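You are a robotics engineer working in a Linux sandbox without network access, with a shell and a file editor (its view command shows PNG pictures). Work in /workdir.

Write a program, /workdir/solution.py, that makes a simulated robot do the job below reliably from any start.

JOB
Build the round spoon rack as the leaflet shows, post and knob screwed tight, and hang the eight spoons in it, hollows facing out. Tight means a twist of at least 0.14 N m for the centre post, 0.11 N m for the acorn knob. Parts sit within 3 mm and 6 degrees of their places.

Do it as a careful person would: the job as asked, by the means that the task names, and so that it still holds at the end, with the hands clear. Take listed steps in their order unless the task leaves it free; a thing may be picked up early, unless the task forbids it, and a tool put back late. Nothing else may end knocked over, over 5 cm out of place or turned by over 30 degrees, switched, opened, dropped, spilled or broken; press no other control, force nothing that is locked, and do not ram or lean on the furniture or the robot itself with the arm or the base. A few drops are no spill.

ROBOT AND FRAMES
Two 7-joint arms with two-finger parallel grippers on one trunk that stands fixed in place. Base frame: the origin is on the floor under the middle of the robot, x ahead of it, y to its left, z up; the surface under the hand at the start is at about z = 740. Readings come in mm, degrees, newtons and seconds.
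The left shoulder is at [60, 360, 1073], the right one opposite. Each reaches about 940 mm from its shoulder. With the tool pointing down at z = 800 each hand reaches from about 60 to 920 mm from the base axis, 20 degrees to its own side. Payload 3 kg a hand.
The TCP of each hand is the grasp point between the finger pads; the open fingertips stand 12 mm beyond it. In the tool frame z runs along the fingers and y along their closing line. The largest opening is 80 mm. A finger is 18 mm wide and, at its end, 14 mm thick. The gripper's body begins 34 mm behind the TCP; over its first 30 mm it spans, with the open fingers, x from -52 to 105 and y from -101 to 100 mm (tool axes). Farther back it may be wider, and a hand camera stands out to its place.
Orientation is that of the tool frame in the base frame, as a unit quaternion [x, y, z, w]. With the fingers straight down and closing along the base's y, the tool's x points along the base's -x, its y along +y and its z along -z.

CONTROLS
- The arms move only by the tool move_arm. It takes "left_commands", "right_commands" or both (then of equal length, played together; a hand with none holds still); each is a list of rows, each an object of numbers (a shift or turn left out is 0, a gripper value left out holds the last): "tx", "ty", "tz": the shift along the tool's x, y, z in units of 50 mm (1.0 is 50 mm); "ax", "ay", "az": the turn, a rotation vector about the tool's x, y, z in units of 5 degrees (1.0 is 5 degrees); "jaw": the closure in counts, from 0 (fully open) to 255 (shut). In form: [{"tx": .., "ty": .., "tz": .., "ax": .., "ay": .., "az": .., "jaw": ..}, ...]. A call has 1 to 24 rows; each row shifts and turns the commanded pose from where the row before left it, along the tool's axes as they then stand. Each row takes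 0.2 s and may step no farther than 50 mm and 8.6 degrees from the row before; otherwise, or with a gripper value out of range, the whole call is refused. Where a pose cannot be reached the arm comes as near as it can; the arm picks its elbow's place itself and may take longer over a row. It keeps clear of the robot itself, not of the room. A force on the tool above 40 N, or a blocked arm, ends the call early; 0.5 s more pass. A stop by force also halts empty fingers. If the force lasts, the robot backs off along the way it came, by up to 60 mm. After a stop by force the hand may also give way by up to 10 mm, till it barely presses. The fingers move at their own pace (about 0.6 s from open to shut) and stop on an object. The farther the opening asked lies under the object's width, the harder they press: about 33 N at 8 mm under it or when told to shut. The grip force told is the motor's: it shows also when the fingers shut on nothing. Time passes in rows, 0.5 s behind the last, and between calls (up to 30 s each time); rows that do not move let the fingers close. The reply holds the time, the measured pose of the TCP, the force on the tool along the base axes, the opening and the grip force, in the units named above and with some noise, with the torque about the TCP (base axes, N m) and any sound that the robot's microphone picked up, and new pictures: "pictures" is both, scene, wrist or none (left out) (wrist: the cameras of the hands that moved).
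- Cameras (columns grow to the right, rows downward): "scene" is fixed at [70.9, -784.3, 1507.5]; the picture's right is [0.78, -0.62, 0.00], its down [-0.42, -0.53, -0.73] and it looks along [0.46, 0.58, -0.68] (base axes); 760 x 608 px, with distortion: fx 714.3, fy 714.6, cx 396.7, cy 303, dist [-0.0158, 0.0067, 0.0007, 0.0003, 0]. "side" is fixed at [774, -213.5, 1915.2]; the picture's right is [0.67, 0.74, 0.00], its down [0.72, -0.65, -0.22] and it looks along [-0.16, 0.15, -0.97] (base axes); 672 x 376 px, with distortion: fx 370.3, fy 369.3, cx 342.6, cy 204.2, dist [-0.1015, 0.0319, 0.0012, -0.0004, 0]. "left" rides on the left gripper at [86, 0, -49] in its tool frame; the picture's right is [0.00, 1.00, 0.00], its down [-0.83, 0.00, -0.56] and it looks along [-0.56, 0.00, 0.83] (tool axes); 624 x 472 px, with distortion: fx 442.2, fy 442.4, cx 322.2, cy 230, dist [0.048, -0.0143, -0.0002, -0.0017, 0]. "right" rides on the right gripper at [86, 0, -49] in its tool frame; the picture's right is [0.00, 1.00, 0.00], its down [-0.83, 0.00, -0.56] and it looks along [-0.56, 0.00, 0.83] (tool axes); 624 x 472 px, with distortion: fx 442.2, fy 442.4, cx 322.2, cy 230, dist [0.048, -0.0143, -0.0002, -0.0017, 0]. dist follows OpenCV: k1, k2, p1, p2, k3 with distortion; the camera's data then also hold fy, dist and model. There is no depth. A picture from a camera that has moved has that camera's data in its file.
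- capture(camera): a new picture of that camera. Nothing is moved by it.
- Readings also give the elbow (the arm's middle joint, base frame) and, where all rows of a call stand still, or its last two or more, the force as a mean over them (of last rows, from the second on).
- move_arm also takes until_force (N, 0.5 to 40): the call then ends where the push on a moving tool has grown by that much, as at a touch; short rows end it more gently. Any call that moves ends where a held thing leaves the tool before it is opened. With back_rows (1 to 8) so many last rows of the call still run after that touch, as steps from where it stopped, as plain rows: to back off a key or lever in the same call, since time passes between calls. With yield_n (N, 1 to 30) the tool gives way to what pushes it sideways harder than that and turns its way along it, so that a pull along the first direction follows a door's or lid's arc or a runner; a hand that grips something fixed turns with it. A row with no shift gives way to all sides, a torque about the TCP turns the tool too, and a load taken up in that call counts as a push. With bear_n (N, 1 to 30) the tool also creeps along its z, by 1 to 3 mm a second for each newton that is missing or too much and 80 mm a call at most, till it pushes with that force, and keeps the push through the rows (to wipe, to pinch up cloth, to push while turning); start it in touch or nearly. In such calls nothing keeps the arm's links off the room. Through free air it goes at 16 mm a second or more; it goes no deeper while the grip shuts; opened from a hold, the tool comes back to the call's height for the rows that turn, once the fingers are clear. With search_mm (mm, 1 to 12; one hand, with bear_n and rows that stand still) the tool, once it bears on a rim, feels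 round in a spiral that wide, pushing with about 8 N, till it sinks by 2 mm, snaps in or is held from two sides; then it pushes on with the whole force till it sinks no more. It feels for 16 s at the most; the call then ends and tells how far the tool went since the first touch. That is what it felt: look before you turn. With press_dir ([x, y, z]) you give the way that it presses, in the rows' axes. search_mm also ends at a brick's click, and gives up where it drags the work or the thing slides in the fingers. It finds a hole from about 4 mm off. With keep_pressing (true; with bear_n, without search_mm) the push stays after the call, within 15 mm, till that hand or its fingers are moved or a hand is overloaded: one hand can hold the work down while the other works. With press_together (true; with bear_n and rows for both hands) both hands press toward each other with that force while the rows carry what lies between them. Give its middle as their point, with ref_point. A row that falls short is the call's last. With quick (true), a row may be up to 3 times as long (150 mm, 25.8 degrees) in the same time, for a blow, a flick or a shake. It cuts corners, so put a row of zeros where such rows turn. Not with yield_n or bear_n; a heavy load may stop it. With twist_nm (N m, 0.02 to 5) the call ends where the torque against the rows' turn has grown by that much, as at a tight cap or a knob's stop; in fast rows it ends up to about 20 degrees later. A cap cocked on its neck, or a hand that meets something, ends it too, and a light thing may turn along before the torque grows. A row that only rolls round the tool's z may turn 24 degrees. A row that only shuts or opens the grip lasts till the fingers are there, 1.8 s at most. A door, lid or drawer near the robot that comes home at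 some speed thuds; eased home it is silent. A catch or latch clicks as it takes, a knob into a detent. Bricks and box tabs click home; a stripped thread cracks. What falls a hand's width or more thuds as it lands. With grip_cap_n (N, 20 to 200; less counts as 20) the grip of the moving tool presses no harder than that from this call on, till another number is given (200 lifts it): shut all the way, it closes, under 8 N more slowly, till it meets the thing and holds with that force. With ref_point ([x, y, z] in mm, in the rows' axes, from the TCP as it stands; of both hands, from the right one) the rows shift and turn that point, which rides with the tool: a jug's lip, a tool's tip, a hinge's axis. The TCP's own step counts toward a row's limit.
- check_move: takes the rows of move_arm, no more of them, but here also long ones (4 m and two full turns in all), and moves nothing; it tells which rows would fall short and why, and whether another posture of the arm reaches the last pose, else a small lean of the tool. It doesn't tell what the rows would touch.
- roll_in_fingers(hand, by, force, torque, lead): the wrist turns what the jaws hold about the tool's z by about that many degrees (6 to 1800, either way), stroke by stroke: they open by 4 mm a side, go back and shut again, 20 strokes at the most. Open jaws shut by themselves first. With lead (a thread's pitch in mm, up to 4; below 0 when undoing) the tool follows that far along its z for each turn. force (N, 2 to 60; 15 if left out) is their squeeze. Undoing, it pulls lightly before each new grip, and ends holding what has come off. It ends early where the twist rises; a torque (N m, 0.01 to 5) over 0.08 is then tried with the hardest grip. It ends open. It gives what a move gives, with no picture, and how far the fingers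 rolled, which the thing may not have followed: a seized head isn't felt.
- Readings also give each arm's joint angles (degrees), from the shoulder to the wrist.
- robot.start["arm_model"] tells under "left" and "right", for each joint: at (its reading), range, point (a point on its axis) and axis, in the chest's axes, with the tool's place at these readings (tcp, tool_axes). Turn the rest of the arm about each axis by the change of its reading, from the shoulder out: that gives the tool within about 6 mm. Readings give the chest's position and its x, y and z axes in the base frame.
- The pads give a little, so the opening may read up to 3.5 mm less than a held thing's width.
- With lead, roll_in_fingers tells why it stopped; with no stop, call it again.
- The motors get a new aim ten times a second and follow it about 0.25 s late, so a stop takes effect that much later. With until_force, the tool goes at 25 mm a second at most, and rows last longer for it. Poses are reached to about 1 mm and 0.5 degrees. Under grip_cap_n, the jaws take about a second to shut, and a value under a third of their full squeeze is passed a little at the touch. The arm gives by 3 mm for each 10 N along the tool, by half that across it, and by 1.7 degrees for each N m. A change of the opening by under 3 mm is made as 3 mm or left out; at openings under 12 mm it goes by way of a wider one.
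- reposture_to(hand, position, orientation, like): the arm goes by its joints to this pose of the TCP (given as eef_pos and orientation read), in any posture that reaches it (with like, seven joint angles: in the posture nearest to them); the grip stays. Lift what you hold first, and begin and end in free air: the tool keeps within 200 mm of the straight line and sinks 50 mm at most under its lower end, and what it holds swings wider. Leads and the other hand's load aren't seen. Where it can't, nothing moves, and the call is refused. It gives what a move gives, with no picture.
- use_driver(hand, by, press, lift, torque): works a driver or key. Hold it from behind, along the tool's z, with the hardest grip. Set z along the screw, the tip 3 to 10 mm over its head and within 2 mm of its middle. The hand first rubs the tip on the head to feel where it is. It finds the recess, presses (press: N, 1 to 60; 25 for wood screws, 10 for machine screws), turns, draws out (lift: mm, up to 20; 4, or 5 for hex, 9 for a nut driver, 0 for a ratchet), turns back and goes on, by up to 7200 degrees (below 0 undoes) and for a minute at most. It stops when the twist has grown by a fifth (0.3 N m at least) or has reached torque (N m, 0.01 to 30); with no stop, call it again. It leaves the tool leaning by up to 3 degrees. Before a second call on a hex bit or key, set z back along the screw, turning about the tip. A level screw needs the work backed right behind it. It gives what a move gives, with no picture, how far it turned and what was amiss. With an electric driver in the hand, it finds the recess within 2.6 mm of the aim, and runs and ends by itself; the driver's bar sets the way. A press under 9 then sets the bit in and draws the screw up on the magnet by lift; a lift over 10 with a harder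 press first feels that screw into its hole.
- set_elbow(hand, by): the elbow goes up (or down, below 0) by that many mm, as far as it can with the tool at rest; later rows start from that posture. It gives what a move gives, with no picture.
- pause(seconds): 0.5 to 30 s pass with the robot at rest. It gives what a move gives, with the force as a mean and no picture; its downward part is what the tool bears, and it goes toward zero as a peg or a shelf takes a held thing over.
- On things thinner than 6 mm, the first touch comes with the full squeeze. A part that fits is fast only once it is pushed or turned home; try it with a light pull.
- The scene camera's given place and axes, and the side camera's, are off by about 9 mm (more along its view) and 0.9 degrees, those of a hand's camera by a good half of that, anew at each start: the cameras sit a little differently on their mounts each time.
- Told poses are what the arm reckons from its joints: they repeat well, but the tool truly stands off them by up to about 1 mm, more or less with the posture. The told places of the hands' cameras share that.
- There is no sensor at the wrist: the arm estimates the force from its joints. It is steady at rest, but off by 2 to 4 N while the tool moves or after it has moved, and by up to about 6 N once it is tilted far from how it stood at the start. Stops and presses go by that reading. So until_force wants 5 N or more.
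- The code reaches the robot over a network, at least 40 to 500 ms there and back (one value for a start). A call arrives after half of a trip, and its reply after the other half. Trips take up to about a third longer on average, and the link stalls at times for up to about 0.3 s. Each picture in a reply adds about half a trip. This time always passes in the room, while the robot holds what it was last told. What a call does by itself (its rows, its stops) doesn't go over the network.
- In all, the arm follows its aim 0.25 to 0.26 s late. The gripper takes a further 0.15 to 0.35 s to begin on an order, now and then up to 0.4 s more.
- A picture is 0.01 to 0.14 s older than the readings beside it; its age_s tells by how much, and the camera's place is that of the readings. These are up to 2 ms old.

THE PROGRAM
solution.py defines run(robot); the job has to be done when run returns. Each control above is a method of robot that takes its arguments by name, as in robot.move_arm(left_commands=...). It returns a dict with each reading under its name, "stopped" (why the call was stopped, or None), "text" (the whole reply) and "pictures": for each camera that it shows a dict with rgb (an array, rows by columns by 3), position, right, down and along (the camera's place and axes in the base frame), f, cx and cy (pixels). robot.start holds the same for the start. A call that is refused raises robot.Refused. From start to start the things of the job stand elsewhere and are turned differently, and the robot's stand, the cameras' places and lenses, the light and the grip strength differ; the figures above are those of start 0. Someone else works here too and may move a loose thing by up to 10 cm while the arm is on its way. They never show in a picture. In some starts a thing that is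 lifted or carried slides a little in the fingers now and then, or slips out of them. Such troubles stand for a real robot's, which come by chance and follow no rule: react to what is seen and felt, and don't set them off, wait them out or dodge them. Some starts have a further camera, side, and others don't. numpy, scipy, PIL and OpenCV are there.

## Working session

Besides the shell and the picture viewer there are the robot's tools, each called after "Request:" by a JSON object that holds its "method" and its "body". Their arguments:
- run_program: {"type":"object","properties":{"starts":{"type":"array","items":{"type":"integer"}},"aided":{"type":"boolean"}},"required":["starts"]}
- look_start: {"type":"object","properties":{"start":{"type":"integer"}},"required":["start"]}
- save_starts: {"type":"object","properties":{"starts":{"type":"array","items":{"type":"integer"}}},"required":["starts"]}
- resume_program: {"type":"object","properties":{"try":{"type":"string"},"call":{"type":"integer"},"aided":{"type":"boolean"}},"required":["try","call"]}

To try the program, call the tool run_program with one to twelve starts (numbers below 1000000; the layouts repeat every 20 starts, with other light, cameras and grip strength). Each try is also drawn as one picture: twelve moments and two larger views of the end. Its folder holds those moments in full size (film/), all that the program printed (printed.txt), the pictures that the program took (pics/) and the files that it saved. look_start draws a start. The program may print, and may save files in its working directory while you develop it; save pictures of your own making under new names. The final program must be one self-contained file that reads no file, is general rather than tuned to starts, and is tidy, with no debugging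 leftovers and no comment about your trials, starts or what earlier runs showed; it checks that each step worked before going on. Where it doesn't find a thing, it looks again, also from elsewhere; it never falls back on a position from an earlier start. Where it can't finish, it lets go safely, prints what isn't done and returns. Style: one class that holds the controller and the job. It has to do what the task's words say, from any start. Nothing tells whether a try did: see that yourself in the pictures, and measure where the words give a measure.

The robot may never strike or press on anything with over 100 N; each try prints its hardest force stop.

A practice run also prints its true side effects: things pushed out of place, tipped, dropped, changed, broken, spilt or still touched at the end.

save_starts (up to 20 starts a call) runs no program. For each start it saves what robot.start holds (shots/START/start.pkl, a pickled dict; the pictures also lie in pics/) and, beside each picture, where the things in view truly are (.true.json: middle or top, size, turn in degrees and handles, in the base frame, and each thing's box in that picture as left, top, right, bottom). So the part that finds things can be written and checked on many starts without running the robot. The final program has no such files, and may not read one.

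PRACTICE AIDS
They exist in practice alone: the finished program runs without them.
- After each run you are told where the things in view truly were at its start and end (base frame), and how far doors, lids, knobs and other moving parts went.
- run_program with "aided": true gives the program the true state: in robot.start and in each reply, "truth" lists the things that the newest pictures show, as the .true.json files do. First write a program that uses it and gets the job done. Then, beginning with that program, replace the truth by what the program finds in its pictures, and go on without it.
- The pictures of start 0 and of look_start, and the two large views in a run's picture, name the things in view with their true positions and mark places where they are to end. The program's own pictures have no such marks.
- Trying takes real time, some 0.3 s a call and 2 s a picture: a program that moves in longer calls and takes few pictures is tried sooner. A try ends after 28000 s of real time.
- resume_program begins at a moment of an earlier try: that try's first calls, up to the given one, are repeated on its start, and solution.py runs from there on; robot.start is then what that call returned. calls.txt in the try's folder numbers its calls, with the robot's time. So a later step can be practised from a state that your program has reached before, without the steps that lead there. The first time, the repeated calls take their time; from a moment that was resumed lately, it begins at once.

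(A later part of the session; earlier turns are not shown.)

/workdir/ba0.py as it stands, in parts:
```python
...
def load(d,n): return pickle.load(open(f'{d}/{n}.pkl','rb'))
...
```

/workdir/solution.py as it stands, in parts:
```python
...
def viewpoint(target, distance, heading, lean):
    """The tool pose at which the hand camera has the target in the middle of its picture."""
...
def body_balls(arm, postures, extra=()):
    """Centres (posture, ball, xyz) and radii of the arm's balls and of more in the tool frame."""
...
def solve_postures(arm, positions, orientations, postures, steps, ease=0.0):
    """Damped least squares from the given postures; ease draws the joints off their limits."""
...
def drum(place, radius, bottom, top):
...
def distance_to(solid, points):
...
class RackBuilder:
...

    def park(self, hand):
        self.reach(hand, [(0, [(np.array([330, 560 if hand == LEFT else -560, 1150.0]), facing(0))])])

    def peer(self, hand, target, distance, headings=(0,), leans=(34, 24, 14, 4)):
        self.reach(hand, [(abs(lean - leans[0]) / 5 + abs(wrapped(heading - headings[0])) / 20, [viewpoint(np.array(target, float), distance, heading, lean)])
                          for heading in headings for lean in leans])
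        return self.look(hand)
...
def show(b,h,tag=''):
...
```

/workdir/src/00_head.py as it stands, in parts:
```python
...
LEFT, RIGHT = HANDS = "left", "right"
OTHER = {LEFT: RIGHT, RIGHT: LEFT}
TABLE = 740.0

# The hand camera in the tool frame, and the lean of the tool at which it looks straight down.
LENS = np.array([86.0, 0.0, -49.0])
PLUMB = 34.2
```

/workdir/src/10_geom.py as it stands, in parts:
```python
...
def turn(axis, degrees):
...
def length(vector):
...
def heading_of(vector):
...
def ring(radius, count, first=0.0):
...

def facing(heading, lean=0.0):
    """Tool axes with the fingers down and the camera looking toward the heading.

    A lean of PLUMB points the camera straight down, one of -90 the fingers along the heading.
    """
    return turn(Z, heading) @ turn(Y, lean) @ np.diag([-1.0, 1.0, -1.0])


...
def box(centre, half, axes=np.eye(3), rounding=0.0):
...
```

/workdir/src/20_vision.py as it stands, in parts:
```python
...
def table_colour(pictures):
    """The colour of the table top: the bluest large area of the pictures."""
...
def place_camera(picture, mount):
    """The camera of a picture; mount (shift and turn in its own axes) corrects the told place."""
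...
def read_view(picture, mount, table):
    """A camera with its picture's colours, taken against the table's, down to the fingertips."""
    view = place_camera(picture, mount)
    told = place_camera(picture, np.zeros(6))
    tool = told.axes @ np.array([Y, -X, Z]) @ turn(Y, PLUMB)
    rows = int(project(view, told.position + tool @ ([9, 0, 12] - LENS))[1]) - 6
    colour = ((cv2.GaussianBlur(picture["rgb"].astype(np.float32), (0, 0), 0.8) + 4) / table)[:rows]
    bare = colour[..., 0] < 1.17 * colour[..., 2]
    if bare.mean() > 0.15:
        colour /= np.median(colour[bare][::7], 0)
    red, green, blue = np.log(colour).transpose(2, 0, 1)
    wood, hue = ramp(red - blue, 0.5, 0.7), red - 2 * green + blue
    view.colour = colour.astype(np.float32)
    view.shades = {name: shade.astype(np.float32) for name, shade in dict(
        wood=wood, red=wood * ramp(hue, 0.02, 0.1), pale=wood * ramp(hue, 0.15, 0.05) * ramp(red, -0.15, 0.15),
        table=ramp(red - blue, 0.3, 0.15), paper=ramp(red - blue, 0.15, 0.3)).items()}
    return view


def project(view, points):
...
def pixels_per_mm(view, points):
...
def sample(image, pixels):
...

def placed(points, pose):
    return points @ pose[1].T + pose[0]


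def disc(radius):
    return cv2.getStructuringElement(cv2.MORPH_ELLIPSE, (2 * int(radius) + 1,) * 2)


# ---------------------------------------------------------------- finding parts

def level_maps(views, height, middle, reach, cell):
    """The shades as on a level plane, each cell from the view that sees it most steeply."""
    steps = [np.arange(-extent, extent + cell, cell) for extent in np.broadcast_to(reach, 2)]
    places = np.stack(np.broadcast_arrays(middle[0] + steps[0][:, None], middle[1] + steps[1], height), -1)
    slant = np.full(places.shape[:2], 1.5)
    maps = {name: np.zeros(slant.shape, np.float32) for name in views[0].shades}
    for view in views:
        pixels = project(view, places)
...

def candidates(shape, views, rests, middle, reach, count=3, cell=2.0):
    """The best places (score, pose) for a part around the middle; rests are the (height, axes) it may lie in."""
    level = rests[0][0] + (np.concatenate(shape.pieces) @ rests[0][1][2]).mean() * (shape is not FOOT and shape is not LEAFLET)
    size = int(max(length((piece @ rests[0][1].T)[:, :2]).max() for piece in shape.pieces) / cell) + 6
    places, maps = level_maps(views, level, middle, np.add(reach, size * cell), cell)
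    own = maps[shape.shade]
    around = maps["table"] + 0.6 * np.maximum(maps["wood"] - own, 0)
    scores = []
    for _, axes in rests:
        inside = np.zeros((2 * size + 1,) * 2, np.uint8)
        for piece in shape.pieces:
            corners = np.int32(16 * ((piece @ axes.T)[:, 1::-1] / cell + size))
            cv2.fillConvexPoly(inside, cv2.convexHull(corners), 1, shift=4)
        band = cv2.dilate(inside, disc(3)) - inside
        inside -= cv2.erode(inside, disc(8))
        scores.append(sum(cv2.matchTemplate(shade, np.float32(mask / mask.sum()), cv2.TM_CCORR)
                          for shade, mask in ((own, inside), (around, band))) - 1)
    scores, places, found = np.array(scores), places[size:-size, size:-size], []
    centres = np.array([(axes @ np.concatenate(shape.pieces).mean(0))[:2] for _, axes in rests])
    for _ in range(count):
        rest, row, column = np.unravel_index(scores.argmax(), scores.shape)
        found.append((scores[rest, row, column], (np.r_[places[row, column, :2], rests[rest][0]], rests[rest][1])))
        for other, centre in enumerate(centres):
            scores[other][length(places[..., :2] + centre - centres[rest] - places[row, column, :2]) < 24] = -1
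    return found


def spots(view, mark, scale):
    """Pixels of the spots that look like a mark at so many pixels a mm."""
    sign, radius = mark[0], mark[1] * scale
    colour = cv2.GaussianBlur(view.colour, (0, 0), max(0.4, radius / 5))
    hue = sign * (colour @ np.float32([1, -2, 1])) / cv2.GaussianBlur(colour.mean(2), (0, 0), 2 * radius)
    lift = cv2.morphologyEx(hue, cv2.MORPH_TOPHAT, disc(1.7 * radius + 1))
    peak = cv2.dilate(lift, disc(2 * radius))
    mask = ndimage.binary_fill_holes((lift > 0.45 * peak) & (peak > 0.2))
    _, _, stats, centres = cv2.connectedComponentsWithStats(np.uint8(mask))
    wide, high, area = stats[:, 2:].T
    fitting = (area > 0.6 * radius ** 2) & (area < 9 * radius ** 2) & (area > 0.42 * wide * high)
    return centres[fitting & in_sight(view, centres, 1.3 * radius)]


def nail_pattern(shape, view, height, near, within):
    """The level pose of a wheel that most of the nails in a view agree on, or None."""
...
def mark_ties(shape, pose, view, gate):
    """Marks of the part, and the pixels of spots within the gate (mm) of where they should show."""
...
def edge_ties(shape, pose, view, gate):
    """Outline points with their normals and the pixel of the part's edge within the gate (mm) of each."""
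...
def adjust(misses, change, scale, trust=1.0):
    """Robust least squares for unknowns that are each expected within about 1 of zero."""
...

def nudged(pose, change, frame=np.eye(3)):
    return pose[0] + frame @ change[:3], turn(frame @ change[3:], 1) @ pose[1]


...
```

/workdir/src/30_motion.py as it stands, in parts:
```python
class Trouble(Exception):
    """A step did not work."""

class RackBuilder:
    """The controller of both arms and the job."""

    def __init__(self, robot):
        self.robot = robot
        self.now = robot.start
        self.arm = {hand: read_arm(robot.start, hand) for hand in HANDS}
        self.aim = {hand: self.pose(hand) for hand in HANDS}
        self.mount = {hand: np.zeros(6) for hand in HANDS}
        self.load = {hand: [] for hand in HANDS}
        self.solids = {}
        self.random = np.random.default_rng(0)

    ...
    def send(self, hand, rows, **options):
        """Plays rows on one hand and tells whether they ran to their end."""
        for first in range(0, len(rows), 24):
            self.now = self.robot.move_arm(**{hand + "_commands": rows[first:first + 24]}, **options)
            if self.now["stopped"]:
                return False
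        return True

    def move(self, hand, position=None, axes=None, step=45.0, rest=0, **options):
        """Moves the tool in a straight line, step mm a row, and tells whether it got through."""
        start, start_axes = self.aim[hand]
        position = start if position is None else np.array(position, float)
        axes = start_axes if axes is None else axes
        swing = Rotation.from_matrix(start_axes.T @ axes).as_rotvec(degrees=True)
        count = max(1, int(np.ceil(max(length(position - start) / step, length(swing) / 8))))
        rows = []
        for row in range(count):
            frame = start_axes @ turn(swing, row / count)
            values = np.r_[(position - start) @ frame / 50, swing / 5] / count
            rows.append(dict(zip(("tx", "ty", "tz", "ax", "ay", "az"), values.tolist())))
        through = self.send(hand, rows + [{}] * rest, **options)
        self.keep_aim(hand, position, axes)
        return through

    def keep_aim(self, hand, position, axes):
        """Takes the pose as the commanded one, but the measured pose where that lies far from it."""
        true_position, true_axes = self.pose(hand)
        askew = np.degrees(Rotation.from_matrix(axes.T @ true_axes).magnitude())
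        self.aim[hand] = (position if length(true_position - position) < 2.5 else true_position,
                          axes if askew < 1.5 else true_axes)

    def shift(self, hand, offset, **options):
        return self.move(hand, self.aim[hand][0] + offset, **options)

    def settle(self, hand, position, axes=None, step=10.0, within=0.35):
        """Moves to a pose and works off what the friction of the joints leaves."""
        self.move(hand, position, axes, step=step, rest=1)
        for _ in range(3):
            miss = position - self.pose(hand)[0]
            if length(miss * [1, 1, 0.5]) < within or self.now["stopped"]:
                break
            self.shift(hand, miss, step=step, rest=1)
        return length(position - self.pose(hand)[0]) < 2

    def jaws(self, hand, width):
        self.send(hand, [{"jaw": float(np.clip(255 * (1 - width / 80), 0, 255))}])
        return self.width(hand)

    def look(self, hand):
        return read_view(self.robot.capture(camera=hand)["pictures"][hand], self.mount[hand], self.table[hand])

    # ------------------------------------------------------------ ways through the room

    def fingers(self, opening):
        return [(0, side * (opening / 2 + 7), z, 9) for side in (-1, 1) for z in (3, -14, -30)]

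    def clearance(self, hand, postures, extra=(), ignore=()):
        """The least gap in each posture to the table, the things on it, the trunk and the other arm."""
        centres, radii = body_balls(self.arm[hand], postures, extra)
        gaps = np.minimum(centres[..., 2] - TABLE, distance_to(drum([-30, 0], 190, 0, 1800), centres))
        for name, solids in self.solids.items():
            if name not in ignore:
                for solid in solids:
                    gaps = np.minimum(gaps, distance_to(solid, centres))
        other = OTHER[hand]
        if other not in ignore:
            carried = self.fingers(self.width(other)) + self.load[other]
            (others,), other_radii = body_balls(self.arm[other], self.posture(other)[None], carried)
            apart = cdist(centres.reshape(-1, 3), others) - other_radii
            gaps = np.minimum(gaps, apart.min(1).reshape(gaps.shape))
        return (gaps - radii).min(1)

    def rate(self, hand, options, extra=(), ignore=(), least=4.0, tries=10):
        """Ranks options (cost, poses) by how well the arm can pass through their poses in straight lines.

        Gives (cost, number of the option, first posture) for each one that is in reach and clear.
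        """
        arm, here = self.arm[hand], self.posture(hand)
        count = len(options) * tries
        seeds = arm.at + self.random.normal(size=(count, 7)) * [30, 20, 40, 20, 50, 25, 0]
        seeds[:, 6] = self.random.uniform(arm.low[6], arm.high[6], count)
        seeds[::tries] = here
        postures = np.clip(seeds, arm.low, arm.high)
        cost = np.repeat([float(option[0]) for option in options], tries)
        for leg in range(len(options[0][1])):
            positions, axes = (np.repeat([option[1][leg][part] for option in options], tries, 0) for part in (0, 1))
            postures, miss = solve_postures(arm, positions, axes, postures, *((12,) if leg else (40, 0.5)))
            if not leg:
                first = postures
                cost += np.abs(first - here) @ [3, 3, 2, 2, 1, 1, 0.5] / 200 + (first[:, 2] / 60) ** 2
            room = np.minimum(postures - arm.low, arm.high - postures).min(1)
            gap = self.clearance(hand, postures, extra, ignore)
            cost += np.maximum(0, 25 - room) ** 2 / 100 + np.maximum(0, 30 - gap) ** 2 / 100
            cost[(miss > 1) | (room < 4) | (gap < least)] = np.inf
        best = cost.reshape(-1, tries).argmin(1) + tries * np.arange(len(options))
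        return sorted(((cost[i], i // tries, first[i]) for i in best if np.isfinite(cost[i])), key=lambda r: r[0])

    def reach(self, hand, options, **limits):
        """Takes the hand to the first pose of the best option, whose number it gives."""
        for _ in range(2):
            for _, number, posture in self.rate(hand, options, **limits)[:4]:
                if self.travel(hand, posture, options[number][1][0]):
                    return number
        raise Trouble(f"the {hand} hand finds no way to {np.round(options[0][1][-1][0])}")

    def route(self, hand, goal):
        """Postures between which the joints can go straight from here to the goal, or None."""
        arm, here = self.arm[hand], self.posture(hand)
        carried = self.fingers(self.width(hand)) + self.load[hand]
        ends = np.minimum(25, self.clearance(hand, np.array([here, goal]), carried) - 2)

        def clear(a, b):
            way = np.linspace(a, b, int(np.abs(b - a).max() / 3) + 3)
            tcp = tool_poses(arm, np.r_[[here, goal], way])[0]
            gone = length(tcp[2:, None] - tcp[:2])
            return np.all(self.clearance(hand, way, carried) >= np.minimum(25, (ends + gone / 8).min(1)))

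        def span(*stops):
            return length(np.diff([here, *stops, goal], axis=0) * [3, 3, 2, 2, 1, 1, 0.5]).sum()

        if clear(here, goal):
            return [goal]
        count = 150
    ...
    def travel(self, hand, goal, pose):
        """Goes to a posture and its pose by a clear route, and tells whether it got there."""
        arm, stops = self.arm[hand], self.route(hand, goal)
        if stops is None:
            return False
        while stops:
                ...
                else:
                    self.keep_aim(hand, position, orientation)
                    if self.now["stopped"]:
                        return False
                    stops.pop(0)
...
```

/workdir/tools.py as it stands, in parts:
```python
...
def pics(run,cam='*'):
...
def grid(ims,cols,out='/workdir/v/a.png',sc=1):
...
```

```bash
cd /workdir && cat > src/15_parts.py <<'EOF'


# ---------------------------------------------------------------- the parts, each with z along its axis

def turned(*profile):
    """Convex pieces of a turned part from (height, radius) pairs."""
    rings = [ring(radius, 48 if radius > 20 else 24) + height * Z for height, radius in profile]
    return [np.r_[low, high] for low, high in zip(rings, rings[1:])]


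def brick(xs, ys, zs):
    return np.array(list(product(xs, ys, zs)), float)


def standing(headings=(0,)):
    return [(TABLE, turn(Z, heading)) for heading in headings]


def lying(height, step, dip=0.0, roll=0.0):
    return [(TABLE + height, turn(Z, heading) @ turn(Y, 90 + dip) @ turn(Z, roll)) for heading in range(0, 360, step)]


def part(name, pieces, shade, rests, bulk=(), count=1, marks=(), mark=None, upper=None, lower=None):
    """A kind of part.

    rests are the ways in which it may lie on the table, and bulk the cylinders (from, to, radius) that
    cover it. marks are small spots of another hue; mark gives the way the hue differs and their radius.
    upper and lower tell where (place on its axis, width) it is held when upright and when lying.
    """
    points = np.concatenate(pieces)
    spread = length(points[:, :2])
    return Record(name=name, pieces=pieces, shade=shade, rests=rests, bulk=bulk, count=count,
                  marks=np.reshape(marks, (-1, 3)), mark=mark, upper=upper, lower=lower,
                  middle=np.average(points, 0, spread ** 2), radius=spread.max(), height=points[:, 2].max())


NAIL, DIAMOND = (-1, 2.2), (1, 2.1)
HALF_SPINDLE = [(0, 2.5), (1.5, 3.5), (10, 3.5), (10, 6.5), (13, 6.5), (17, 4.8), (28, 6.2), (33, 5), (36, 6.5)]
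BOWL = np.concatenate([ring(1, 32) @ np.array([[0, 18, 0], [0, 0, 27.5], [0, 0, 0]]) * size + [depth, 0, 128.5]
                       for depth, size in ((3, 1), (0, 0.96), (-4, 0.78), (-7, 0.4))])

FOOT = part("foot", turned((0, 65), (7, 65), (14, 50), (26, 21), (36, 11), (68, 17.5), (98, 10), (111, 9), (120, 21),
                           (125, 21), (125, 3.7), (157, 3.7), (159, 2.5)),
            "solid", [standing()], [(0, 30, 65), (30, 159, 22)])
WHEEL = part("wheel", turned((0, 96), (12, 96)), "red", [standing()], [(0, 12, 98), (12, 26, 18)],
             marks=np.r_[ring(32, 16), ring(66, 16), ring(82, 8, 22.5)] + 12 * Z, mark=NAIL, upper=(26, 36))
CROWN = part("crown", turned((0, 61), (10, 61)), "red", [standing()], [(0, 10, 63), (10, 22, 18)],
             marks=ring(32, 16) + 10 * Z, mark=NAIL, upper=(23.8, 36))
POST = part("post", turned((0, 14), (10, 14), (15, 10.8), (21, 13), (27, 10.8), (32, 14), (42, 14),
                           (42, 3.7), (69, 3.7), (72, 2.2)),
            "wood", [lying(14, 10), standing()], [(0, 72, 14)], upper=(43, 28), lower=(6, 28))
KNOB = part("knob", turned((0, 14), (14, 14), (17.5, 8.5), (23, 11.3), (27, 12), (31, 10.3), (40, 2)),
            "wood", [lying(16, 15, dip=8), standing()], [(0, 40, 14)], upper=(16, 28), lower=(3, 28))
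SPINDLE = part("spindle", turned(*HALF_SPINDLE, *[(76 - z, r) for z, r in HALF_SPINDLE[::-1]]),
               "pale", [lying(6.5, 6)[:30]], [(0, 76, 6.5)], 8, upper=(66, 13), lower=(18, 13))
# A spoon's origin is the end of its handle, and its hollow faces along x.
SPOON = part("spoon", [brick((-2.7, 2.7), (-5.4, 5.4), (0.8, 102)), brick((-4.2, 4.2), (-8.8, 8.8), (92, 97)), BOWL],
             "pale", [lying(17.5, 5, roll=180)], [(0, 100, 7), (105, 156, 18)], 8,
             [(3, 0, z) for z in (26, 38, 50, 62)], DIAMOND, upper=(133.5, 36), lower=(70, 11))
BLOCK = part("block", [brick((-82, 82), (-40, 40), (0, 16))], "wood", [standing(range(0, 180, 6))])
LEAFLET_EDGE = part("leaflet", [brick((0, 40), (-213, 213), (0, 1))], "solid", [standing(range(-40, 41, 3))])

BLOCK_HOLES = brick((-63, -21, 21, 63), (-22, 22), (6,))
# Places in the frame of the wheel on its foot.
WHEEL_HEIGHT, STUD_LENGTH = 125.0, 34.0
HOLES = ring(50, 8, 22.5) + 12 * Z
SLOTS = [(spoke + 12 * Z, turn(Z, heading_of(spoke))) for spoke in ring(82, 8)]
POST_HEIGHT, CROWN_HEIGHT, KNOB_HEIGHT = 26.0, 68.0, 90.0
TENON, HANDLE, THREAD, PITCH = 10.0, 92.0, 8.0, 2.0


def solids_of(shape, pose):
    return [box(placed((low + high) / 2 * Z, pose), [0, 0, (high - low) / 2], pose[1], radius)
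            for low, high, radius in shape.bulk]


def balls_of(shape, pose):
    return [(*placed(spoke + z * Z, pose), min(radius, 18)) for low, high, radius in shape.bulk
            for z in np.linspace(low + 6, high - 6, 1 + int((high - low) / 18))
            for spoke in (ring(radius - 18, 16) if radius > 18 else np.zeros((1, 3)))]


def is_upright(pose):
    return pose[1][2, 2] > 0.8
EOF
python3 - <<'EOF'
s=open('/workdir/src/10_geom.py').read()
s=s.replace('''def facing(''','''def placed(points, pose):
    return points @ pose[1].T + pose[0]


def chained(frame, pose):
    return placed(pose[0], frame), frame[1] @ pose[1]


def relative(frame, pose):
    return (pose[0] - frame[0]) @ frame[1], frame[1].T @ pose[1]


def tilt_of(axes):
    return np.degrees(np.arccos(np.clip(axes[2, 2], -1, 1)))


def facing(''')
open('/workdir/src/10_geom.py','w').write(s)
s=open('/workdir/src/20_vision.py').read()
s=s.replace('''def placed(points, pose):
    return points @ pose[1].T + pose[0]


''','')
s=s.replace('paper=ramp','solid=ramp')
i=s.index('def candidates('); j=s.index('def spots(')
s=s[:i]+'''def candidates(shape, views, rests, middle, reach):
    """Poses around the middle in which the part's shadow from above matches the views, best first."""
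    cell = 2.0 if shape.radius < 20 else 3.0
    level = placed(shape.middle, (rests[0][0] * Z, rests[0][1]))[2]
    size = int(max(length(((piece - shape.middle) @ rests[0][1].T)[:, :2]).max() for piece in shape.pieces) / cell) + 6
    places, maps = level_maps(views, level, middle, np.add(reach, size * cell), cell)
    own = maps[shape.shade]
    around = maps["table"] + 0.6 * np.maximum(maps["wood"] - own, 0)
    places, found = places[size:-size, size:-size], []
    best, chosen = np.zeros(places.shape[:2]), np.zeros(places.shape[:2], int)
    for number, (_, axes) in enumerate(rests):
        inside = np.zeros((2 * size + 1,) * 2, np.uint8)
        for piece in shape.pieces:
            corners = np.int32(16 * (((piece - shape.middle) @ axes.T)[:, 1::-1] / cell + size))
            cv2.fillConvexPoly(inside, cv2.convexHull(corners), 1, shift=4)
        band = cv2.dilate(inside, disc(3)) - inside
        inside -= cv2.erode(inside, disc(8))
        score = sum(cv2.matchTemplate(shade, np.float32(mask / mask.sum()), cv2.TM_CCORR)
                    for shade, mask in ((own, inside), (around, band))) - 1
        chosen[score > best] = number
        best = np.maximum(best, score)
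    while best.max() > 0.25 and len(found) < shape.count + 6:
        peak = np.unravel_index(best.argmax(), best.shape)
        axes = rests[chosen[peak]][1]
        found.append((places[peak] - axes @ shape.middle, axes))
        best[length(places - places[peak]) < min(2 * shape.radius, 100) + 4] = 0
    return found


'''+s[j:]
i=s.index('def nudged(')
s=s[:i]+'''def nudged(pose, change, frame):
    """The pose after a shift along the frame's axes and a turn about them."""
    swing = turn(frame[1] @ change[3:], 1)
    return frame[0] + frame[1] @ change[:3] + swing @ (pose[0] - frame[0]), swing @ pose[1]


def fit(shape, pose, views, play, frame=None, gate=4.0):
    """Moves a pose till the part's marks and outline lie on those in the views.

    play tells how far it may be off, as shifts and turns in the frame. Gives the pose, the number
    of marks that were met and the share of the outline that was.
    """
    def misses(change):
        at = nudged(pose, change * play, frame)
        return np.concatenate(
            [(project(view, placed(points, at)) - pixels).ravel() for view, points, pixels in marks] +
            [((project(view, placed(points, at)) - pixels) * normals).sum(1)
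             for view, points, normals, pixels, _ in lines])

    frame, change = frame or (placed(shape.middle, pose), np.eye(3)), np.zeros(6)
    for width in (gate, gate / 2, min(gate / 2, 1.5), 1.0):
        now = nudged(pose, change * play, frame)
        marks = [(view, *mark_ties(shape, now, view, width)) for view in views]
        lines = [(view, *edge_ties(shape, now, view, width)) for view in views if shape.mark is not NAIL]
        count = 2 * sum(len(tie[1]) for tie in marks)
        sure = np.concatenate([line[4] for line in lines] + [[]])
        scale = np.mean([pixels_per_mm(view, placed(shape.middle, now)) for view in views])
        trust = np.r_[np.ones(count), sure * 25 * len(views) / (len(sure) + 50)]
        change = adjust(misses, change, 0.5 + 0.25 * width * scale, trust)
    miss = np.abs(misses(change))
    return Record(pose=nudged(pose, change * play, frame), marks=(length(miss[:count].reshape(-1, 2)) < 2).sum(),
                  outline=(sure * (miss[count:] < 0.8 + 0.3 * scale)).sum() / (len(sure) + 5))


def convincing(shape, match):
    return match.marks >= 6 if shape.mark is NAIL else match.outline > 0.5


def match_on_table(shape, pose, view, slack=0.0):
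    """Fits a part that rests on the table near a pose; slack is how far the camera may be off."""
    if shape.mark is NAIL:
        pose = nail_pattern(shape, view, pose[0][2], pose[0], 25) or pose
        return fit(shape, pose, [view], [3, 3, slack, 0, 0, 3])
    if shape is not SPOON:
        return fit(shape, pose, [view], [6, 6, slack, 0, 0, 10 * (shape is BLOCK or not is_upright(pose))], gate=6)
    matches = [fit(shape, (pose[0], pose[1] @ turn(Z, roll)), [view], [6, 6, 8, 2, 2, 5], gate=5) for roll in (0, 180)]
    return max(matches, key=lambda match: match.marks + match.outline + (match.pose[1][2, 0] < 0))


def find_parts(shape, views, middle, reach, slack=0.0):
    """The poses of the parts of one kind that the views show on the table around the middle, best first."""
    def match(kind, pose):
        centre = placed(kind.middle, pose)
        view = min(views, key=lambda view: length(project(view, centre) - np.divide(view.colour.shape[1::-1], 2)))
        return match_on_table(kind, pose, view, slack)

    matches = [match(shape, pose) for rests in shape.rests for pose in candidates(shape, views, rests, middle, reach)]
    if shape is SPINDLE:
        for block in find_parts(BLOCK, views, middle, reach, slack)[:1]:
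            matches += [match(shape, (place, np.eye(3))) for place in placed(BLOCK_HOLES, block)]
    found = []
    for match in sorted(matches, key=lambda match: -match.marks - match.outline):
        gaps = [length(placed(shape.middle, match.pose) - placed(shape.middle, other)) for other in found]
        if convincing(shape, match) and min(gaps, default=np.inf) > 1.6 * shape.radius:
            found.append(match.pose)
    return found
'''
open('/workdir/src/20_vision.py','w').write(s)
EOF
cat > /tmp/t.py <<'EOF'
exec(open('/workdir/tools.py').read())
ims=[]; mt=match_on_table; LOG=[]
def match_on_table(shape,pose,view,slack=0):
    m=mt(shape,pose,view,slack); LOG.append((shape.name,m)); return m
for s in map(int,sys.argv[1:]):
    P=pics(f'019_start{s}'); T=[table_colour(P[:4])]*4+[table_colour(P[4:])]*4
    V=[read_view(p,np.zeros(6),c) for p,c in zip(P,T)]
    items=[]; out=[]
    for sh in (WHEEL,CROWN,FOOT,POST,KNOB,SPOON,SPINDLE):
        LOG.clear(); t=time.time(); C=find_parts(sh,V,[580,-100],[380,680],8)
        print(s,sh.name,round(time.time()-t,1),len(C),' '.join(f"{n[0]}{m.marks or ''}/{int(m.outline*100)}"+('*' if any(m.pose is c for c in C) else '') for n,m in LOG))
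        items+=[(sh,c) for c in C]
    foot=[po for sh,po in items if sh is FOOT]
    items.append((LEAFLET_EDGE,candidates(LEAFLET_EDGE,V,LEAFLET_EDGE.rests[0],[800,-100],[200,350])[0]))
    pl,maps=level_maps(V,750,[580,-100],[420,720],2)
    im=np.dstack([maps['red']+maps['pale'],maps['pale']+0.4*maps['solid'],maps['table']*.7+0.4*maps['solid']])*220; im=np.clip(im,0,255).astype(np.uint8).copy()
    for sh,po in items:
        for pc in sh.pieces: cv2.polylines(im,[cv2.convexHull(np.int32(((placed(pc,po)-pl[0,0])/2)[:,1::-1]))],True,(0,255,255),1)
    ims.append(im)
grid(ims,2,sc=1.3)
EOF
sed -i '/^def lying/d' tools.py; python3 /tmp/t.py 100 102 104 107
```

```text
100 wheel 0.3 1 w39/0*
100 crown 0.3 1 c16/0* c/0
100 foot 0.3 2 f/63* f/93* f/13 f/14 f/12 f/17 f/18
100 post 1.2 2 p/91* p/20 p/28 p/29 p/14 p/34 p/15 p/43 p/42 p/40 p/56* p/32 p/40 p/14
100 knob 1.0 3 k/70* k/49 k/35 k/32 k/30 k/31 k/33 k/38 k/27 k/60* k/50* k/39 k/28 k/25
100 spoon 2.3 8 s1/91* s2/95* s/85* s1/90* s4/65* s4/66* s4/89* s3/62*
100 spindle 1.5 22 s/63* s/66* s/65* s/68* s/65* s/74* s/63* s/67* s/68* s/68* s/71* s/64* s/70* s/68* b/73 b/34 b/36 b/13 b/19 b/16 b/13 s/65* s/81* s/62* s/83* s/81* s/81* s/90* s/93*
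102 wheel 0.3 1 w31/0*
102 crown 0.3 1 c16/0* c/0
102 foot 0.4 2 f/74* f/97* f/12 f/11 f/16 f/14 f/11
102 post 1.1 2 p/90* p/32 p/17 p/28 p/27 p/17 p/29 p/47 p/57 p/44 p/37 p/34 p/51* p/43
102 knob 1.1 5 k/68* k/44 k/27 k/30 k/21 k/21 k/30 k/37 k/57* k/54* k/53* k/38 k/40 k/52*
102 spoon 2.6 8 s4/89* s4/92* s4/90* s4/94* s4/94* s4/95* s4/90* s4/85*
102 spindle 1.5 22 s/67* s/66* s/65* s/69* s/53* s/71* s/64* s/59* s/62* s/57* s/67* s/60* s/75* s/64* b/91 b/34 b/27 b/11 b/8 b/13 b/17 s/57* s/66* s/53* s/83* s/61* s/94* s/86* s/94*
104 wheel 0.3 1 w40/0*
104 crown 0.3 1 c16/0* c/0
104 foot 0.3 2 f/98* f/72* f/10 f/11 f/15 f/18 f/16
104 post 1.2 2 p/89* p/23 p/34 p/33 p/29 p/29 p/25 p/28 p/36 p/39 p/48 p/48 p/51* p/40
104 knob 1.1 5 k/88* k/50* k/30 k/32 k/39 k/34 k/36 k/44 k/41 k/35 k/46 k/58* k/54* k/61*
104 spoon 2.9 8 s4/95* s4/95* s4/96* s4/93* s4/95* s4/95* s4/95* s4/91* s1/36 s1/36
104 spindle 1.5 22 s/65* s/57* s/56* s/61* s/54* s/53* s/62* s/62* s/53* s/61* s/59* s/63* s/52* s/56* b/96 b/32 b/32 b/34 b/33 b/16 b/11 s/84* s/91* s/89* s/92* s/94* s/95* s/93* s/94*
107 wheel 0.3 1 w36/0*
107 crown 0.3 1 c16/0* c/0
107 foot 0.4 2 f/74* f/97* f/12 f/8 f/15 f/11 f/12
107 post 1.1 4 p/83* p/20 p/23 p/23 p/28 p/30 p/25 p/57* p/31 p/51* p/43 p/41 p/50* p/53
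107 knob 0.9 3 k/90* k/56* k/24 k/34 k/32 k/35 k/18 k/54 k/57* k/36 k/48 k/45 k/45 k/40
107 spoon 2.3 8 s4/94* s4/93* s4/93* s4/92* s4/94* s4/92* s4/95* s4/94*
107 spindle 1.5 19 s/79* s/61* s/80* s/63* s/75* s/74* s/66* s/57* s/58* s/66* s/74* s/69* s/60* s/66* b/96 b/37 b/31 b/23 b/13 b/9 b/15 s/39 s/46 s/41 s/82* s/72* s/80* s/73* s/85*
```

```bash
cd /workdir && python3 - <<'EOF'
s=open('src/15_parts.py').read()
s=s.replace('''"wood", [standing(range(0, 180, 6))])''','''"wood", [standing(range(0, 180, 6))], [(0, 16, 45)])''')
s=s.replace('''    return [box(placed((low + high) / 2 * Z, pose), [0, 0, (high - low) / 2], pose[1], radius)
''','''    return [box(placed((low + high) / 2 * Z, pose), [45 * (shape is BLOCK), 0, (high - low) / 2], pose[1], radius)
''')
open('src/15_parts.py','w').write(s)
s=open('src/20_vision.py').read()
i=s.index('def find_parts(')
s=s[:i]+'''def best_view(views, point):
    return min(views, key=lambda view: length(project(view, point) - np.divide(view.colour.shape[1::-1], 2)))


def recognise(shape, poses, views, slack=0.0):
    """Of guessed poses on the table, those that the views bear out, made exact, best first."""
    matches = [match_on_table(shape, pose, best_view(views, placed(shape.middle, pose)), slack) for pose in poses]
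    found = []
    for match in sorted(matches, key=lambda match: -match.marks - match.outline):
        gaps = [length(placed(shape.middle, match.pose) - placed(shape.middle, other)) for other in found]
        if convincing(shape, match) and min(gaps, default=np.inf) > 1.6 * shape.radius:
            found.append(match.pose)
    return found


def crown_holes(pose, view):
    """The crown's pose turned by half a step, if its holes lie there as those of the wheel do."""
    poses = [(pose[0], pose[1] @ turn(Z, half)) for half in (0, 22.5)]
    points = (HOLES - 2 * Z)[:, None] + ring(1.5, 6)
    return min(poses, key=lambda pose: sample(view.colour[..., 0], project(view, placed(points, pose))).mean())


def calibrate(shape, sightings, play):
    """The camera's mount from pictures of marks. A sighting is a view and the poses of the parts in it."""
    ties = [(view.picture, number, *mark_ties(shape, pose, view, 1.5))
            for view, poses in sightings for number, pose in enumerate(poses) if pose]
    poses = sightings[0][1]
    plays = np.array([[5, 5, 12, 1, 1, 1]] + [play] * len(poses))

    def misses(change):
        mount, *nudges = change.reshape(-1, 6) * plays
        moved = [nudged(pose, nudge, (placed(shape.middle, pose), np.eye(3))) for pose, nudge in zip(poses, nudges)]
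        return np.concatenate([(project(place_camera(picture, mount), placed(points, moved[number])) - pixels).ravel()
                               for picture, number, points, pixels in ties])

    change = np.zeros(plays.size)
    for scale in (30, 4, 1):
        change = adjust(misses, change, scale)
    miss = np.abs(misses(change))
    return Record(mount=change[:6] * plays[0], met=(miss < 1.5).sum() // 2, share=(miss < 1.5).mean())
'''
open('src/20_vision.py','w').write(s)

s=open('src/30_motion.py').read()
s=s.replace('''        self.load = {hand: [] for hand in HANDS}
        self.solids = {}
''','''        self.table = {}
        self.held = {hand: None for hand in HANDS}
        self.loose = {shape.name: [] for shape in KINDS}
        self.built = []
        self.rack = None
        self.leaflet = []
        self.ground = None
''')
i=s.index('    def look('); j=s.index('    def route(')
s=s[:i]+'''    # ------------------------------------------------------------ ways through the room

    def solids(self, but=()):
        """What stands on the table, but for the named kinds of loose parts and the rack."""
        things = [(shape, pose) for shape in KINDS if shape.name not in but for pose in self.loose[shape.name]]
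        if "rack" not in but:
            things += [(shape, chained(self.rack, pose)) for shape, pose in self.built]
        return self.leaflet + [solid for shape, pose in things for solid in solids_of(shape, pose)]

    def carried(self, hand, opening=None):
        """Balls in the tool frame that cover the fingers and what they hold."""
        out = (self.width(hand) if opening is None else opening) / 2 + 7
        fingers = [(0, side * out, z, 9) for side in (-1, 1) for z in (3, -14, -30)]
        return fingers + (balls_of(self.held[hand].shape, self.held[hand].pose) if self.held[hand] else [])

    def clearance(self, hand, postures, extra=(), but=()):
        """The least gap in each posture to the table, the things on it, the trunk and the other arm."""
        centres, radii = body_balls(self.arm[hand], postures, extra)
        gaps = np.minimum(centres[..., 2] - TABLE, distance_to(drum([-30, 0], 190, 0, 1800), centres))
        low = centres[..., 2] - radii < TABLE + 330
        for solid in self.solids(but):
            gaps[low] = np.minimum(gaps[low], distance_to(solid, centres[low]))
        other = OTHER[hand]
        if other not in but:
            (others,), other_radii = body_balls(self.arm[other], self.posture(other)[None], self.carried(other))
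            apart = cdist(centres.reshape(-1, 3), others) - other_radii
            gaps = np.minimum(gaps, apart.min(1).reshape(gaps.shape))
        return (gaps - radii).min(1)

    def rate(self, hand, options, but=(), tries=10):
        """Ranks options (cost, poses) by how well the arm can pass through their poses in straight lines.

        The fingers and their load have to be clear only at the first pose. Gives (cost, number of the
        option, first posture) for each option that is in reach and clear.
        """
        arm, here = self.arm[hand], self.posture(hand)
        count = len(options) * tries
        seeds = arm.at + self.random.normal(size=(count, 7)) * [30, 20, 40, 20, 50, 25, 0]
        seeds[:, 6] = self.random.uniform(arm.low[6], arm.high[6], count)
        seeds[::tries] = here
        postures = np.clip(seeds, arm.low, arm.high)
        cost = np.repeat([float(option[0]) for option in options], tries)
        for leg in range(len(options[0][1])):
            positions, axes = (np.repeat([option[1][leg][part] for option in options], tries, 0) for part in (0, 1))
            postures, miss = solve_postures(arm, positions, axes, postures, *((12,) if leg else (40, 0.5)))
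            if not leg:
                first = postures
                cost += np.abs(first - here) @ JOINT_COST / 200 + (first[:, 2] / 60) ** 2
            room = np.minimum(postures - arm.low, arm.high - postures).min(1)
            gap = self.clearance(hand, postures, () if leg else self.carried(hand), but)
            cost += np.maximum(0, 25 - room) ** 2 / 100 + np.maximum(0, 30 - gap) ** 2 / (300 if leg else 100)
            cost[(miss > 1) | (room < 5) | (gap < 2)] = np.inf
        best = cost.reshape(-1, tries).argmin(1) + tries * np.arange(len(options))
        return sorted(((cost[i], i // tries, first[i]) for i in best if np.isfinite(cost[i])), key=lambda r: r[0])

    def reach(self, hand, options, but=()):
        """Takes the hand to the first pose of the best option, whose number it gives."""
        for _ in range(2):
            for _, number, posture in self.rate(hand, options, but)[:4]:
                if self.travel(hand, posture, options[number][1][0]):
                    return number
        raise OutOfReach(f"the {hand} hand finds no way to {np.round(options[0][1][-1][0])}")

'''+s[j:]
s=s.replace("self.fingers(self.width(hand)) + self.load[hand]","self.carried(hand)").replace("* [3, 3, 2, 2, 1, 1, 0.5]).sum()","* JOINT_COST).sum()")
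s=s.replace('''class RackBuilder:''','''class OutOfReach(Trouble):
    """A hand cannot get to where it is needed."""


class RackBuilder:''')
s=s.replace('''            if self.now["stopped"]:
                return False
        return True
''','''            if self.now["stopped"]:
                break
        return not self.now["stopped"]
''')
s=s.replace('''        self.keep_aim(hand, position, axes)
        return through
''','''        self.keep_aim(hand, position, axes)
        self.check_hold(hand)
        return through

    def check_hold(self, hand):
        held = self.held[hand]
        if held and self.width(hand) < held.width - 5:
            self.held[hand] = None
            self.loose[held.shape.name] = [] if held.shape.count == 1 else self.loose[held.shape.name]
            raise Trouble(f"the {held.shape.name} slipped out of the {hand} hand")
''')
s=s.replace('''                    self.keep_aim(hand, position, orientation)
''','''                    self.keep_aim(hand, position, orientation)
                    self.check_hold(hand)
''')
i=s.index('    def settle('); j=s.index('    def jaws(')
s=s[:i]+'''    def home_in(self, hand, point, target, axes, heights):
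        """Brings a point of the tool frame down over the target, working off what the joints' friction leaves."""
        aim = target - axes @ point
        for height in heights:
            if not self.move(hand, aim + height * Z, axes, step=12, rest=1):
                raise Trouble(f"the {hand} hand met something on its way down")
            aim = aim + np.clip(target - placed(point, self.pose(hand)), -1.5, 1.5) * [1, 1, 0]
        return aim

    def lower(self, hand, goal, force):
        """Goes down toward the goal till it meets the force twice at one height; gives the way that is left."""
        height = np.inf
        for _ in range(5):
            through = self.move(hand, goal, step=5, until_force=force)
            height, before = self.pose(hand)[0][2], height
            if through or before - height < 0.8:
                break
        return height - goal[2]

'''+s[j:]
s+='''
    def park(self, hand):
        place = np.array([330, 560 if hand == LEFT else -560, 1150.0])
        if length(self.pose(hand)[0] - place) > 20:
            self.reach(hand, [(0, [(place, facing(0))])])
'''
open('src/30_motion.py','w').write(s)
s=open('src/00_head.py').read()
s+='''JOINT_COST = np.array([3, 3, 2, 2, 1, 1, 0.5])
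'''
open('src/00_head.py','w').write(s)
s=open('src/15_parts.py').read()
s=s.replace('''BLOCK_HOLES =''','''KINDS = WHEEL, CROWN, FOOT, BLOCK, SPOON, POST, KNOB, SPINDLE

BLOCK_HOLES =''')
open('src/15_parts.py','w').write(s)
EOF
cat > src/40_look.py <<'EOF'

    # ------------------------------------------------------------ looking

    def picture(self, hand):
        return self.robot.capture(camera=hand)["pictures"][hand]

    def look(self, hand):
        return read_view(self.picture(hand), self.mount[hand], self.table[hand])

    def aim_camera(self, hand, target, distance, heading=None, lean=PLUMB):
        """Points the hand's camera at the target, as nearly in the wanted way as it can."""
        swings = (0, -30, 30, -60, 60, -90, 90) if heading is None else (0, -15, 15, -30, 30)
        self.reach(hand, [(abs(swing) / (60 if heading is None else 10) + abs(more_lean) / 8 + farther / 40,
                           [viewpoint(target, distance + farther, (heading or 0) + swing, lean + more_lean)])
                          for swing in swings for more_lean in (0, -12, -24) for farther in (0, 60, 120)])

    def sweep(self):
        """Pictures of the whole table, each with the hand that took it."""
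        pictures = []
        for hand, rows in ((LEFT, (350, 50)), (RIGHT, (-200, -520))):
            self.park(OTHER[hand])
            for y, xs in zip(rows, ((420, 750), (750, 420))):
                for x in xs:
                    self.aim_camera(hand, np.array([x, y, TABLE]), 490, heading=0)
                    pictures.append((hand, self.picture(hand)))
        return pictures

    def read_views(self, pictures):
        return [read_view(picture, self.mount[hand], self.table[hand]) for hand, picture in pictures]

    def spot(self, shape, views, middle, reach, slack=0.0):
        """Finds the loose parts of one kind around the middle and notes them in place of what was noted there."""
        taken = self.solids(but=(shape.name, "spindle") if shape is BLOCK else (shape.name,))
        poses = [pose for rests in shape.rests for pose in candidates(shape, views, rests, middle, reach)]
        poses = [pose for pose in poses
                 if all(distance_to(solid, placed(shape.middle, pose)) > 3 for solid in taken)]
        if shape is SPINDLE:
            poses += [(hole, np.eye(3)) for block in self.loose["block"] for hole in placed(BLOCK_HOLES, block)]
        found = recognise(shape, poses, views, slack)[:shape.count]
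        unseen = [pose for pose in self.loose[shape.name]
                  if np.any(np.abs(placed(shape.middle, pose) - middle)[:2] > np.subtract(reach, 10))
                  and all(length(pose[0] - other[0]) > 20 for other in found)]
        self.loose[shape.name] = (found + unseen)[:shape.count]
        return found

    def take_stock(self, views):
        """Notes the loose parts and the free ground that views of the whole table show."""
        self.loose = {shape.name: [] for shape in KINDS}
        mounted = [shape for shape, _ in self.built]
        for shape in KINDS:
            if sum(other is shape for other in mounted) < shape.count:
                self.spot(shape, views, WORKSPACE, EXTENT)
        places, maps = level_maps(views, TABLE, WORKSPACE, EXTENT, 4)
        self.ground = places, 4 * ndimage.distance_transform_edt(ndimage.binary_closing(maps["table"] > 0.5))

    def survey(self):
        """Calibrates both hand cameras and notes what lies on the table."""
        pictures = self.sweep()
        self.table = {hand: table_colour([picture for taker, picture in pictures if taker == hand]) for hand in HANDS}
        views = self.read_views(pictures)
        self.take_stock(views)
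        for _, (edge, axes) in zip("1", candidates(LEAFLET_EDGE, views, *LEAFLET_EDGE.rests, [800, -100], [220, 380])):
            leaning = axes @ turn(Y, 30)
            self.leaflet = [box(edge + 150 * leaning[:, 2], [8, 235, 160], leaning)]
        self.calibrate_camera(RIGHT, WHEEL, [8, 8, 0.5, 0.1, 0.1, 3])
        self.calibrate_camera(LEFT, SPOON, [8, 8, 0.5, 1, 1, 3])
        self.take_stock(self.read_views(pictures))

    def calibrate_camera(self, hand, shape, play):
        """Works out the camera's mount from views of the marks on parts of one kind."""
        self.park(OTHER[hand])
        for _ in range(3):
            self.search(shape, hand, slack=8)
            poses = sorted(self.loose[shape.name], key=lambda pose: pose[0][0])[:4]
            target = np.mean([placed(shape.marks.mean(0), pose) for pose in poses], 0)
            sightings = []
            for distance, heading, lean in ((280, 0, PLUMB), (210, 60, 20), (220, 0, 0), (210, -70, 20), (170, 0, 28)):
                try:
                    self.aim_camera(hand, target, distance, heading, lean)
                except OutOfReach:
                    continue
                view = self.look(hand)
                matches = [match_on_table(shape, pose, view, slack=10) for pose in poses]
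                sightings.append((view, [alike(shape, match.pose, pose) if match.marks >= 4 else None
                                         for match, pose in zip(matches, poses)]))
            result = calibrate(shape, poses, sightings, play)
            if result.met >= 36 and result.share > 0.85:
                self.mount[hand] = result.mount
                return
        raise Trouble(f"the {hand} camera could not be calibrated")

    def search(self, shape, hand, near=None, slack=0.0):
        """Looks for a kind of part from above where it was last seen, then all over the table."""
        known = self.loose[shape.name]
        if near is None and known:
            near = placed(shape.middle, known[0])
        if near is not None:
            for looker in (hand, OTHER[hand]):
                try:
                    self.park(OTHER[looker])
                    self.aim_camera(looker, np.r_[near[:2], TABLE], 360)
                except OutOfReach:
                    continue
                views = [self.look(looker)]
                if shape is SPINDLE:
                    self.spot(BLOCK, views, near, 170)
                if self.spot(shape, views, near, 130, slack):
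                    return
                break
        self.take_stock(self.read_views(self.sweep()))
        if not self.loose[shape.name]:
            raise Trouble(f"no {shape.name} is to be seen")
EOF
python3 - <<'EOF'
s=open('/workdir/src/20_vision.py').read()
s=s.replace('''def calibrate(shape, sightings, play):
    """The camera's mount from pictures of marks. A sighting is a view and the poses of the parts in it."""
    ties = [(view.picture, number, *mark_ties(shape, pose, view, 1.5))
            for view, poses in sightings for number, pose in enumerate(poses) if pose]
    poses = sightings[0][1]
''','''def alike(shape, pose, other):
    """A wheel's pose turned by whole steps till it is most like the other."""
    steps = np.round(heading_of((pose[1].T @ other[1])[:, 0]) / 45) if shape.mark is NAIL else 0
    return pose[0], pose[1] @ turn(Z, 45 * steps)


def calibrate(shape, poses, sightings, play):
    """The camera's mount from pictures of marks. A sighting is a view and the poses as they seem in it."""
    ties = [(view.picture, number, *mark_ties(shape, pose, view, 1.5))
            for view, seeming in sightings for number, pose in enumerate(seeming) if pose]
''')
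s=s.replace('''        return np.concatenate([(project(place_camera(picture, mount), placed(points, moved[number])) - pixels).ravel()
                               for picture, number, points, pixels in ties])''','''        return np.concatenate([(project(place_camera(picture, mount), placed(points, moved[number])) - pixels).ravel()
                               for picture, number, points, pixels in ties] + [[0]])''')
s=s.replace('''        pose = nail_pattern(shape, view, pose[0][2], pose[0], 25) or pose
        return fit(shape, pose, [view], [3, 3, slack, 0, 0, 3])
''','''        pose = nail_pattern(shape, view, pose[0][2], pose[0], 25) or pose
        matches = [fit(shape, (pose[0], pose[1] @ turn(Z, half)), [view], [3, 3, slack, 0, 0, 3]) for half in (0, 22.5)]
        return max(matches, key=lambda match: match.marks + 3 * hole_darkness(shape, match.pose, view))
''')
i=s.index('def crown_holes'); j=s.index('def alike')
s=s[:i]+s[j:]
s=s.replace('''def match_on_table(''','''def hole_darkness(shape, pose, view):
    """How much less red a wheel is at the places of its holes than between them."""
    spokes = ring(50, 16, 22.5)[:, None] + ring(1.5, 6) + shape.marks[0, 2] * Z
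    red = sample(view.colour[..., 0], project(view, placed(spokes, pose))).mean(1)
    return 1 - np.median(red[::2]) / np.median(red[1::2])


def match_on_table(''')
open('/workdir/src/20_vision.py','w').write(s)
s=open('/workdir/src/00_head.py').read()
s=s.replace('TABLE = 740.0\n','TABLE = 740.0\nWORKSPACE, EXTENT = np.array([580.0, -100.0, TABLE]), (380, 680)\n')
open('/workdir/src/00_head.py','w').write(s)
s=open('/workdir/src/40_look.py').read()
s=s.replace('''for _, (edge, axes) in zip("1", candidates(LEAFLET_EDGE, views, *LEAFLET_EDGE.rests, [800, -100], [220, 380])):''','''for edge, axes in candidates(LEAFLET_EDGE, views, *LEAFLET_EDGE.rests, [800, -100], [220, 380])[:1]:''')
open('/workdir/src/40_look.py','w').write(s)
EOF
cat > src/x_dev.py <<'EOF'


# ================================================================ dev harness
import pickle, functools, os, time as _time, traceback as _tb
np.set_printoptions(precision=1, suppress=True, linewidth=250)
_LOG = open('log.txt', 'w', buffering=1)
_S = Record(calls=0, depth=0, pics=0, b=None)
def _fmt(v):
    if isinstance(v, Record):
        if hasattr(v, 'pieces'): return v.name
        if hasattr(v, 'picture'): return 'view%s' % v.picture.get('n', '')
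        return '{' + ' '.join(f'{k}={_fmt(x)}' for k, x in vars(v).items()) + '}'
    if isinstance(v, np.ndarray):
        if v.shape == (3, 3):
            return f'<x{heading_of(v[:,0]):.1f} z{np.round(v[:,2]*57.3,1).tolist()}>'
        return str(np.round(v, 2 if v.size == 6 else 1).tolist()) if v.size < 10 else f'arr{v.shape}'
    if isinstance(v, (list, tuple)): return '(' + ','.join(_fmt(x) for x in v[:8]) + ('..' if len(v) > 8 else '') + ')'
    if isinstance(v, (float, np.floating)): return f'{v:.2f}'
    return str(v)
def log(*a): _LOG.write(f'{_S.calls:4d} ' + ' ' * _S.depth + ' '.join(_fmt(x) for x in a) + '\n')
class _Robot:
    def __init__(s, r): s.r = r; s.start = r.start; s.Refused = r.Refused
    def __getattr__(s, n):
        def call(**k):
            try: out = getattr(s.r, n)(**k)
            except s.Refused as e: log('REFUSED', n, str(e)[:150]); raise
            _S.calls += 1
            if n == 'capture':
                _S.pics += 1; p = out['pictures'][k['camera']]; p['n'] = _S.calls
                pickle.dump((k['camera'], {**p, 'rgb': cv2.imencode('.jpg', p['rgb'], [1, 97, cv2.IMWRITE_JPEG_SAMPLING_FACTOR, cv2.IMWRITE_JPEG_SAMPLING_FACTOR_444])[1]}, _S.b.mount[k['camera']] if k['camera'] in HANDS else 0, _S.b.table.get(k['camera'])), open(f'p{_S.calls}.pkl', 'wb'))
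                return out
            h = k.get('hand') or ('left' if 'left_commands' in k else 'right')
            snd = [l for l in out['text'].split('\n') if 'sound' in l or 'hear' in l]
            o = {a: b for a, b in k.items() if a not in ('hand', 'position', 'orientation', 'like') and 'commands' not in a}
            _LOG.write(f"{_S.calls:4d} " + ' ' * _S.depth + f". {n[:4]} {h[0]} {out[h+'_eef_pos']} F{out[h+'_contact_force']} Tz{out[h+'_wrist_torque'][2]} w{out[h+'_width']} q{np.round(out[h+'_joint angles']).astype(int).tolist()} t{out['time']} {o or ''} {'STOP '+out['stopped'][:110] if out['stopped'] else ''} {snd or ''}\n")
            return out
        return call
def _wrap(f, name, method=True):
    @functools.wraps(f)
    def g(*a, **k):
        args = a[1:] if method else a
        if method and name in CHECKPOINTS:
            st = {n: v for n, v in vars(a[0]).items() if n not in ('robot', 'now', 'arm')}
            st['built'] = [(s.name, p) for s, p in st['built']]
            st['held'] = {h: v and {**vars(v), 'shape': v.shape.name} for h, v in st['held'].items()}
            pickle.dump(st, open(f'ck{_S.calls}.pkl', 'wb'))
        if method: log('>', name, *args, *[f'{n}={_fmt(v)}' for n, v in k.items()])
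        _S.depth += 1
        try: out = f(*a, **k)
        except Trouble as e: _S.depth -= 1; log('!', name, type(e).__name__, e); raise
        _S.depth -= 1
        if out is not None: log('<', name, *([] if method else args[:1]), '=', out)
        return out
    return g
CHECKPOINTS = ('attempt',)
_QUIET = 'pose posture width force send move keep_aim check_hold shift jaws solids carried clearance rate route travel picture look read_views reach park aim_camera sweep __init__'.split()
for _n, _f in list(vars(RackBuilder).items()):
    if callable(_f) and _n not in _QUIET: setattr(RackBuilder, _n, _wrap(_f, _n))
for _n in ('calibrate', 'match_on_table'): globals()[_n] = _wrap(globals()[_n], _n, False)
def builder(robot, resume=None):
    b = _S.b = RackBuilder(_Robot(robot))
    if resume:
        st = pickle.load(open(f'/workdir/runs/{resume[0]}/ck{resume[1]}.pkl', 'rb')); K = {s.name: s for s in KINDS}
        st['built'] = [(K[n], p) for n, p in st['built']]
        st['held'] = {h: v and Record(**{**v, 'shape': K[v['shape']]}) for h, v in st['held'].items()}
        vars(b).update(st); _S.calls = resume[1]
    return b
EOF
cat > src/x3.py <<'EOF'
def run(robot):
    b=builder(robot); b.survey()
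    print({k:len(v) for k,v in b.loose.items()}, b.mount)
    for k in ('foot','wheel','crown'): print(k,_fmt(b.loose[k]))
EOF
cat > mk.sh <<'EOF'
#!/bin/sh
cd /workdir/src; cat [0-9]*.py "$@" > ../solution.py; cd ..; python3 -m py_compile solution.py
EOF
./mk.sh x_dev.py x3.py
```

```text
(no output)
```

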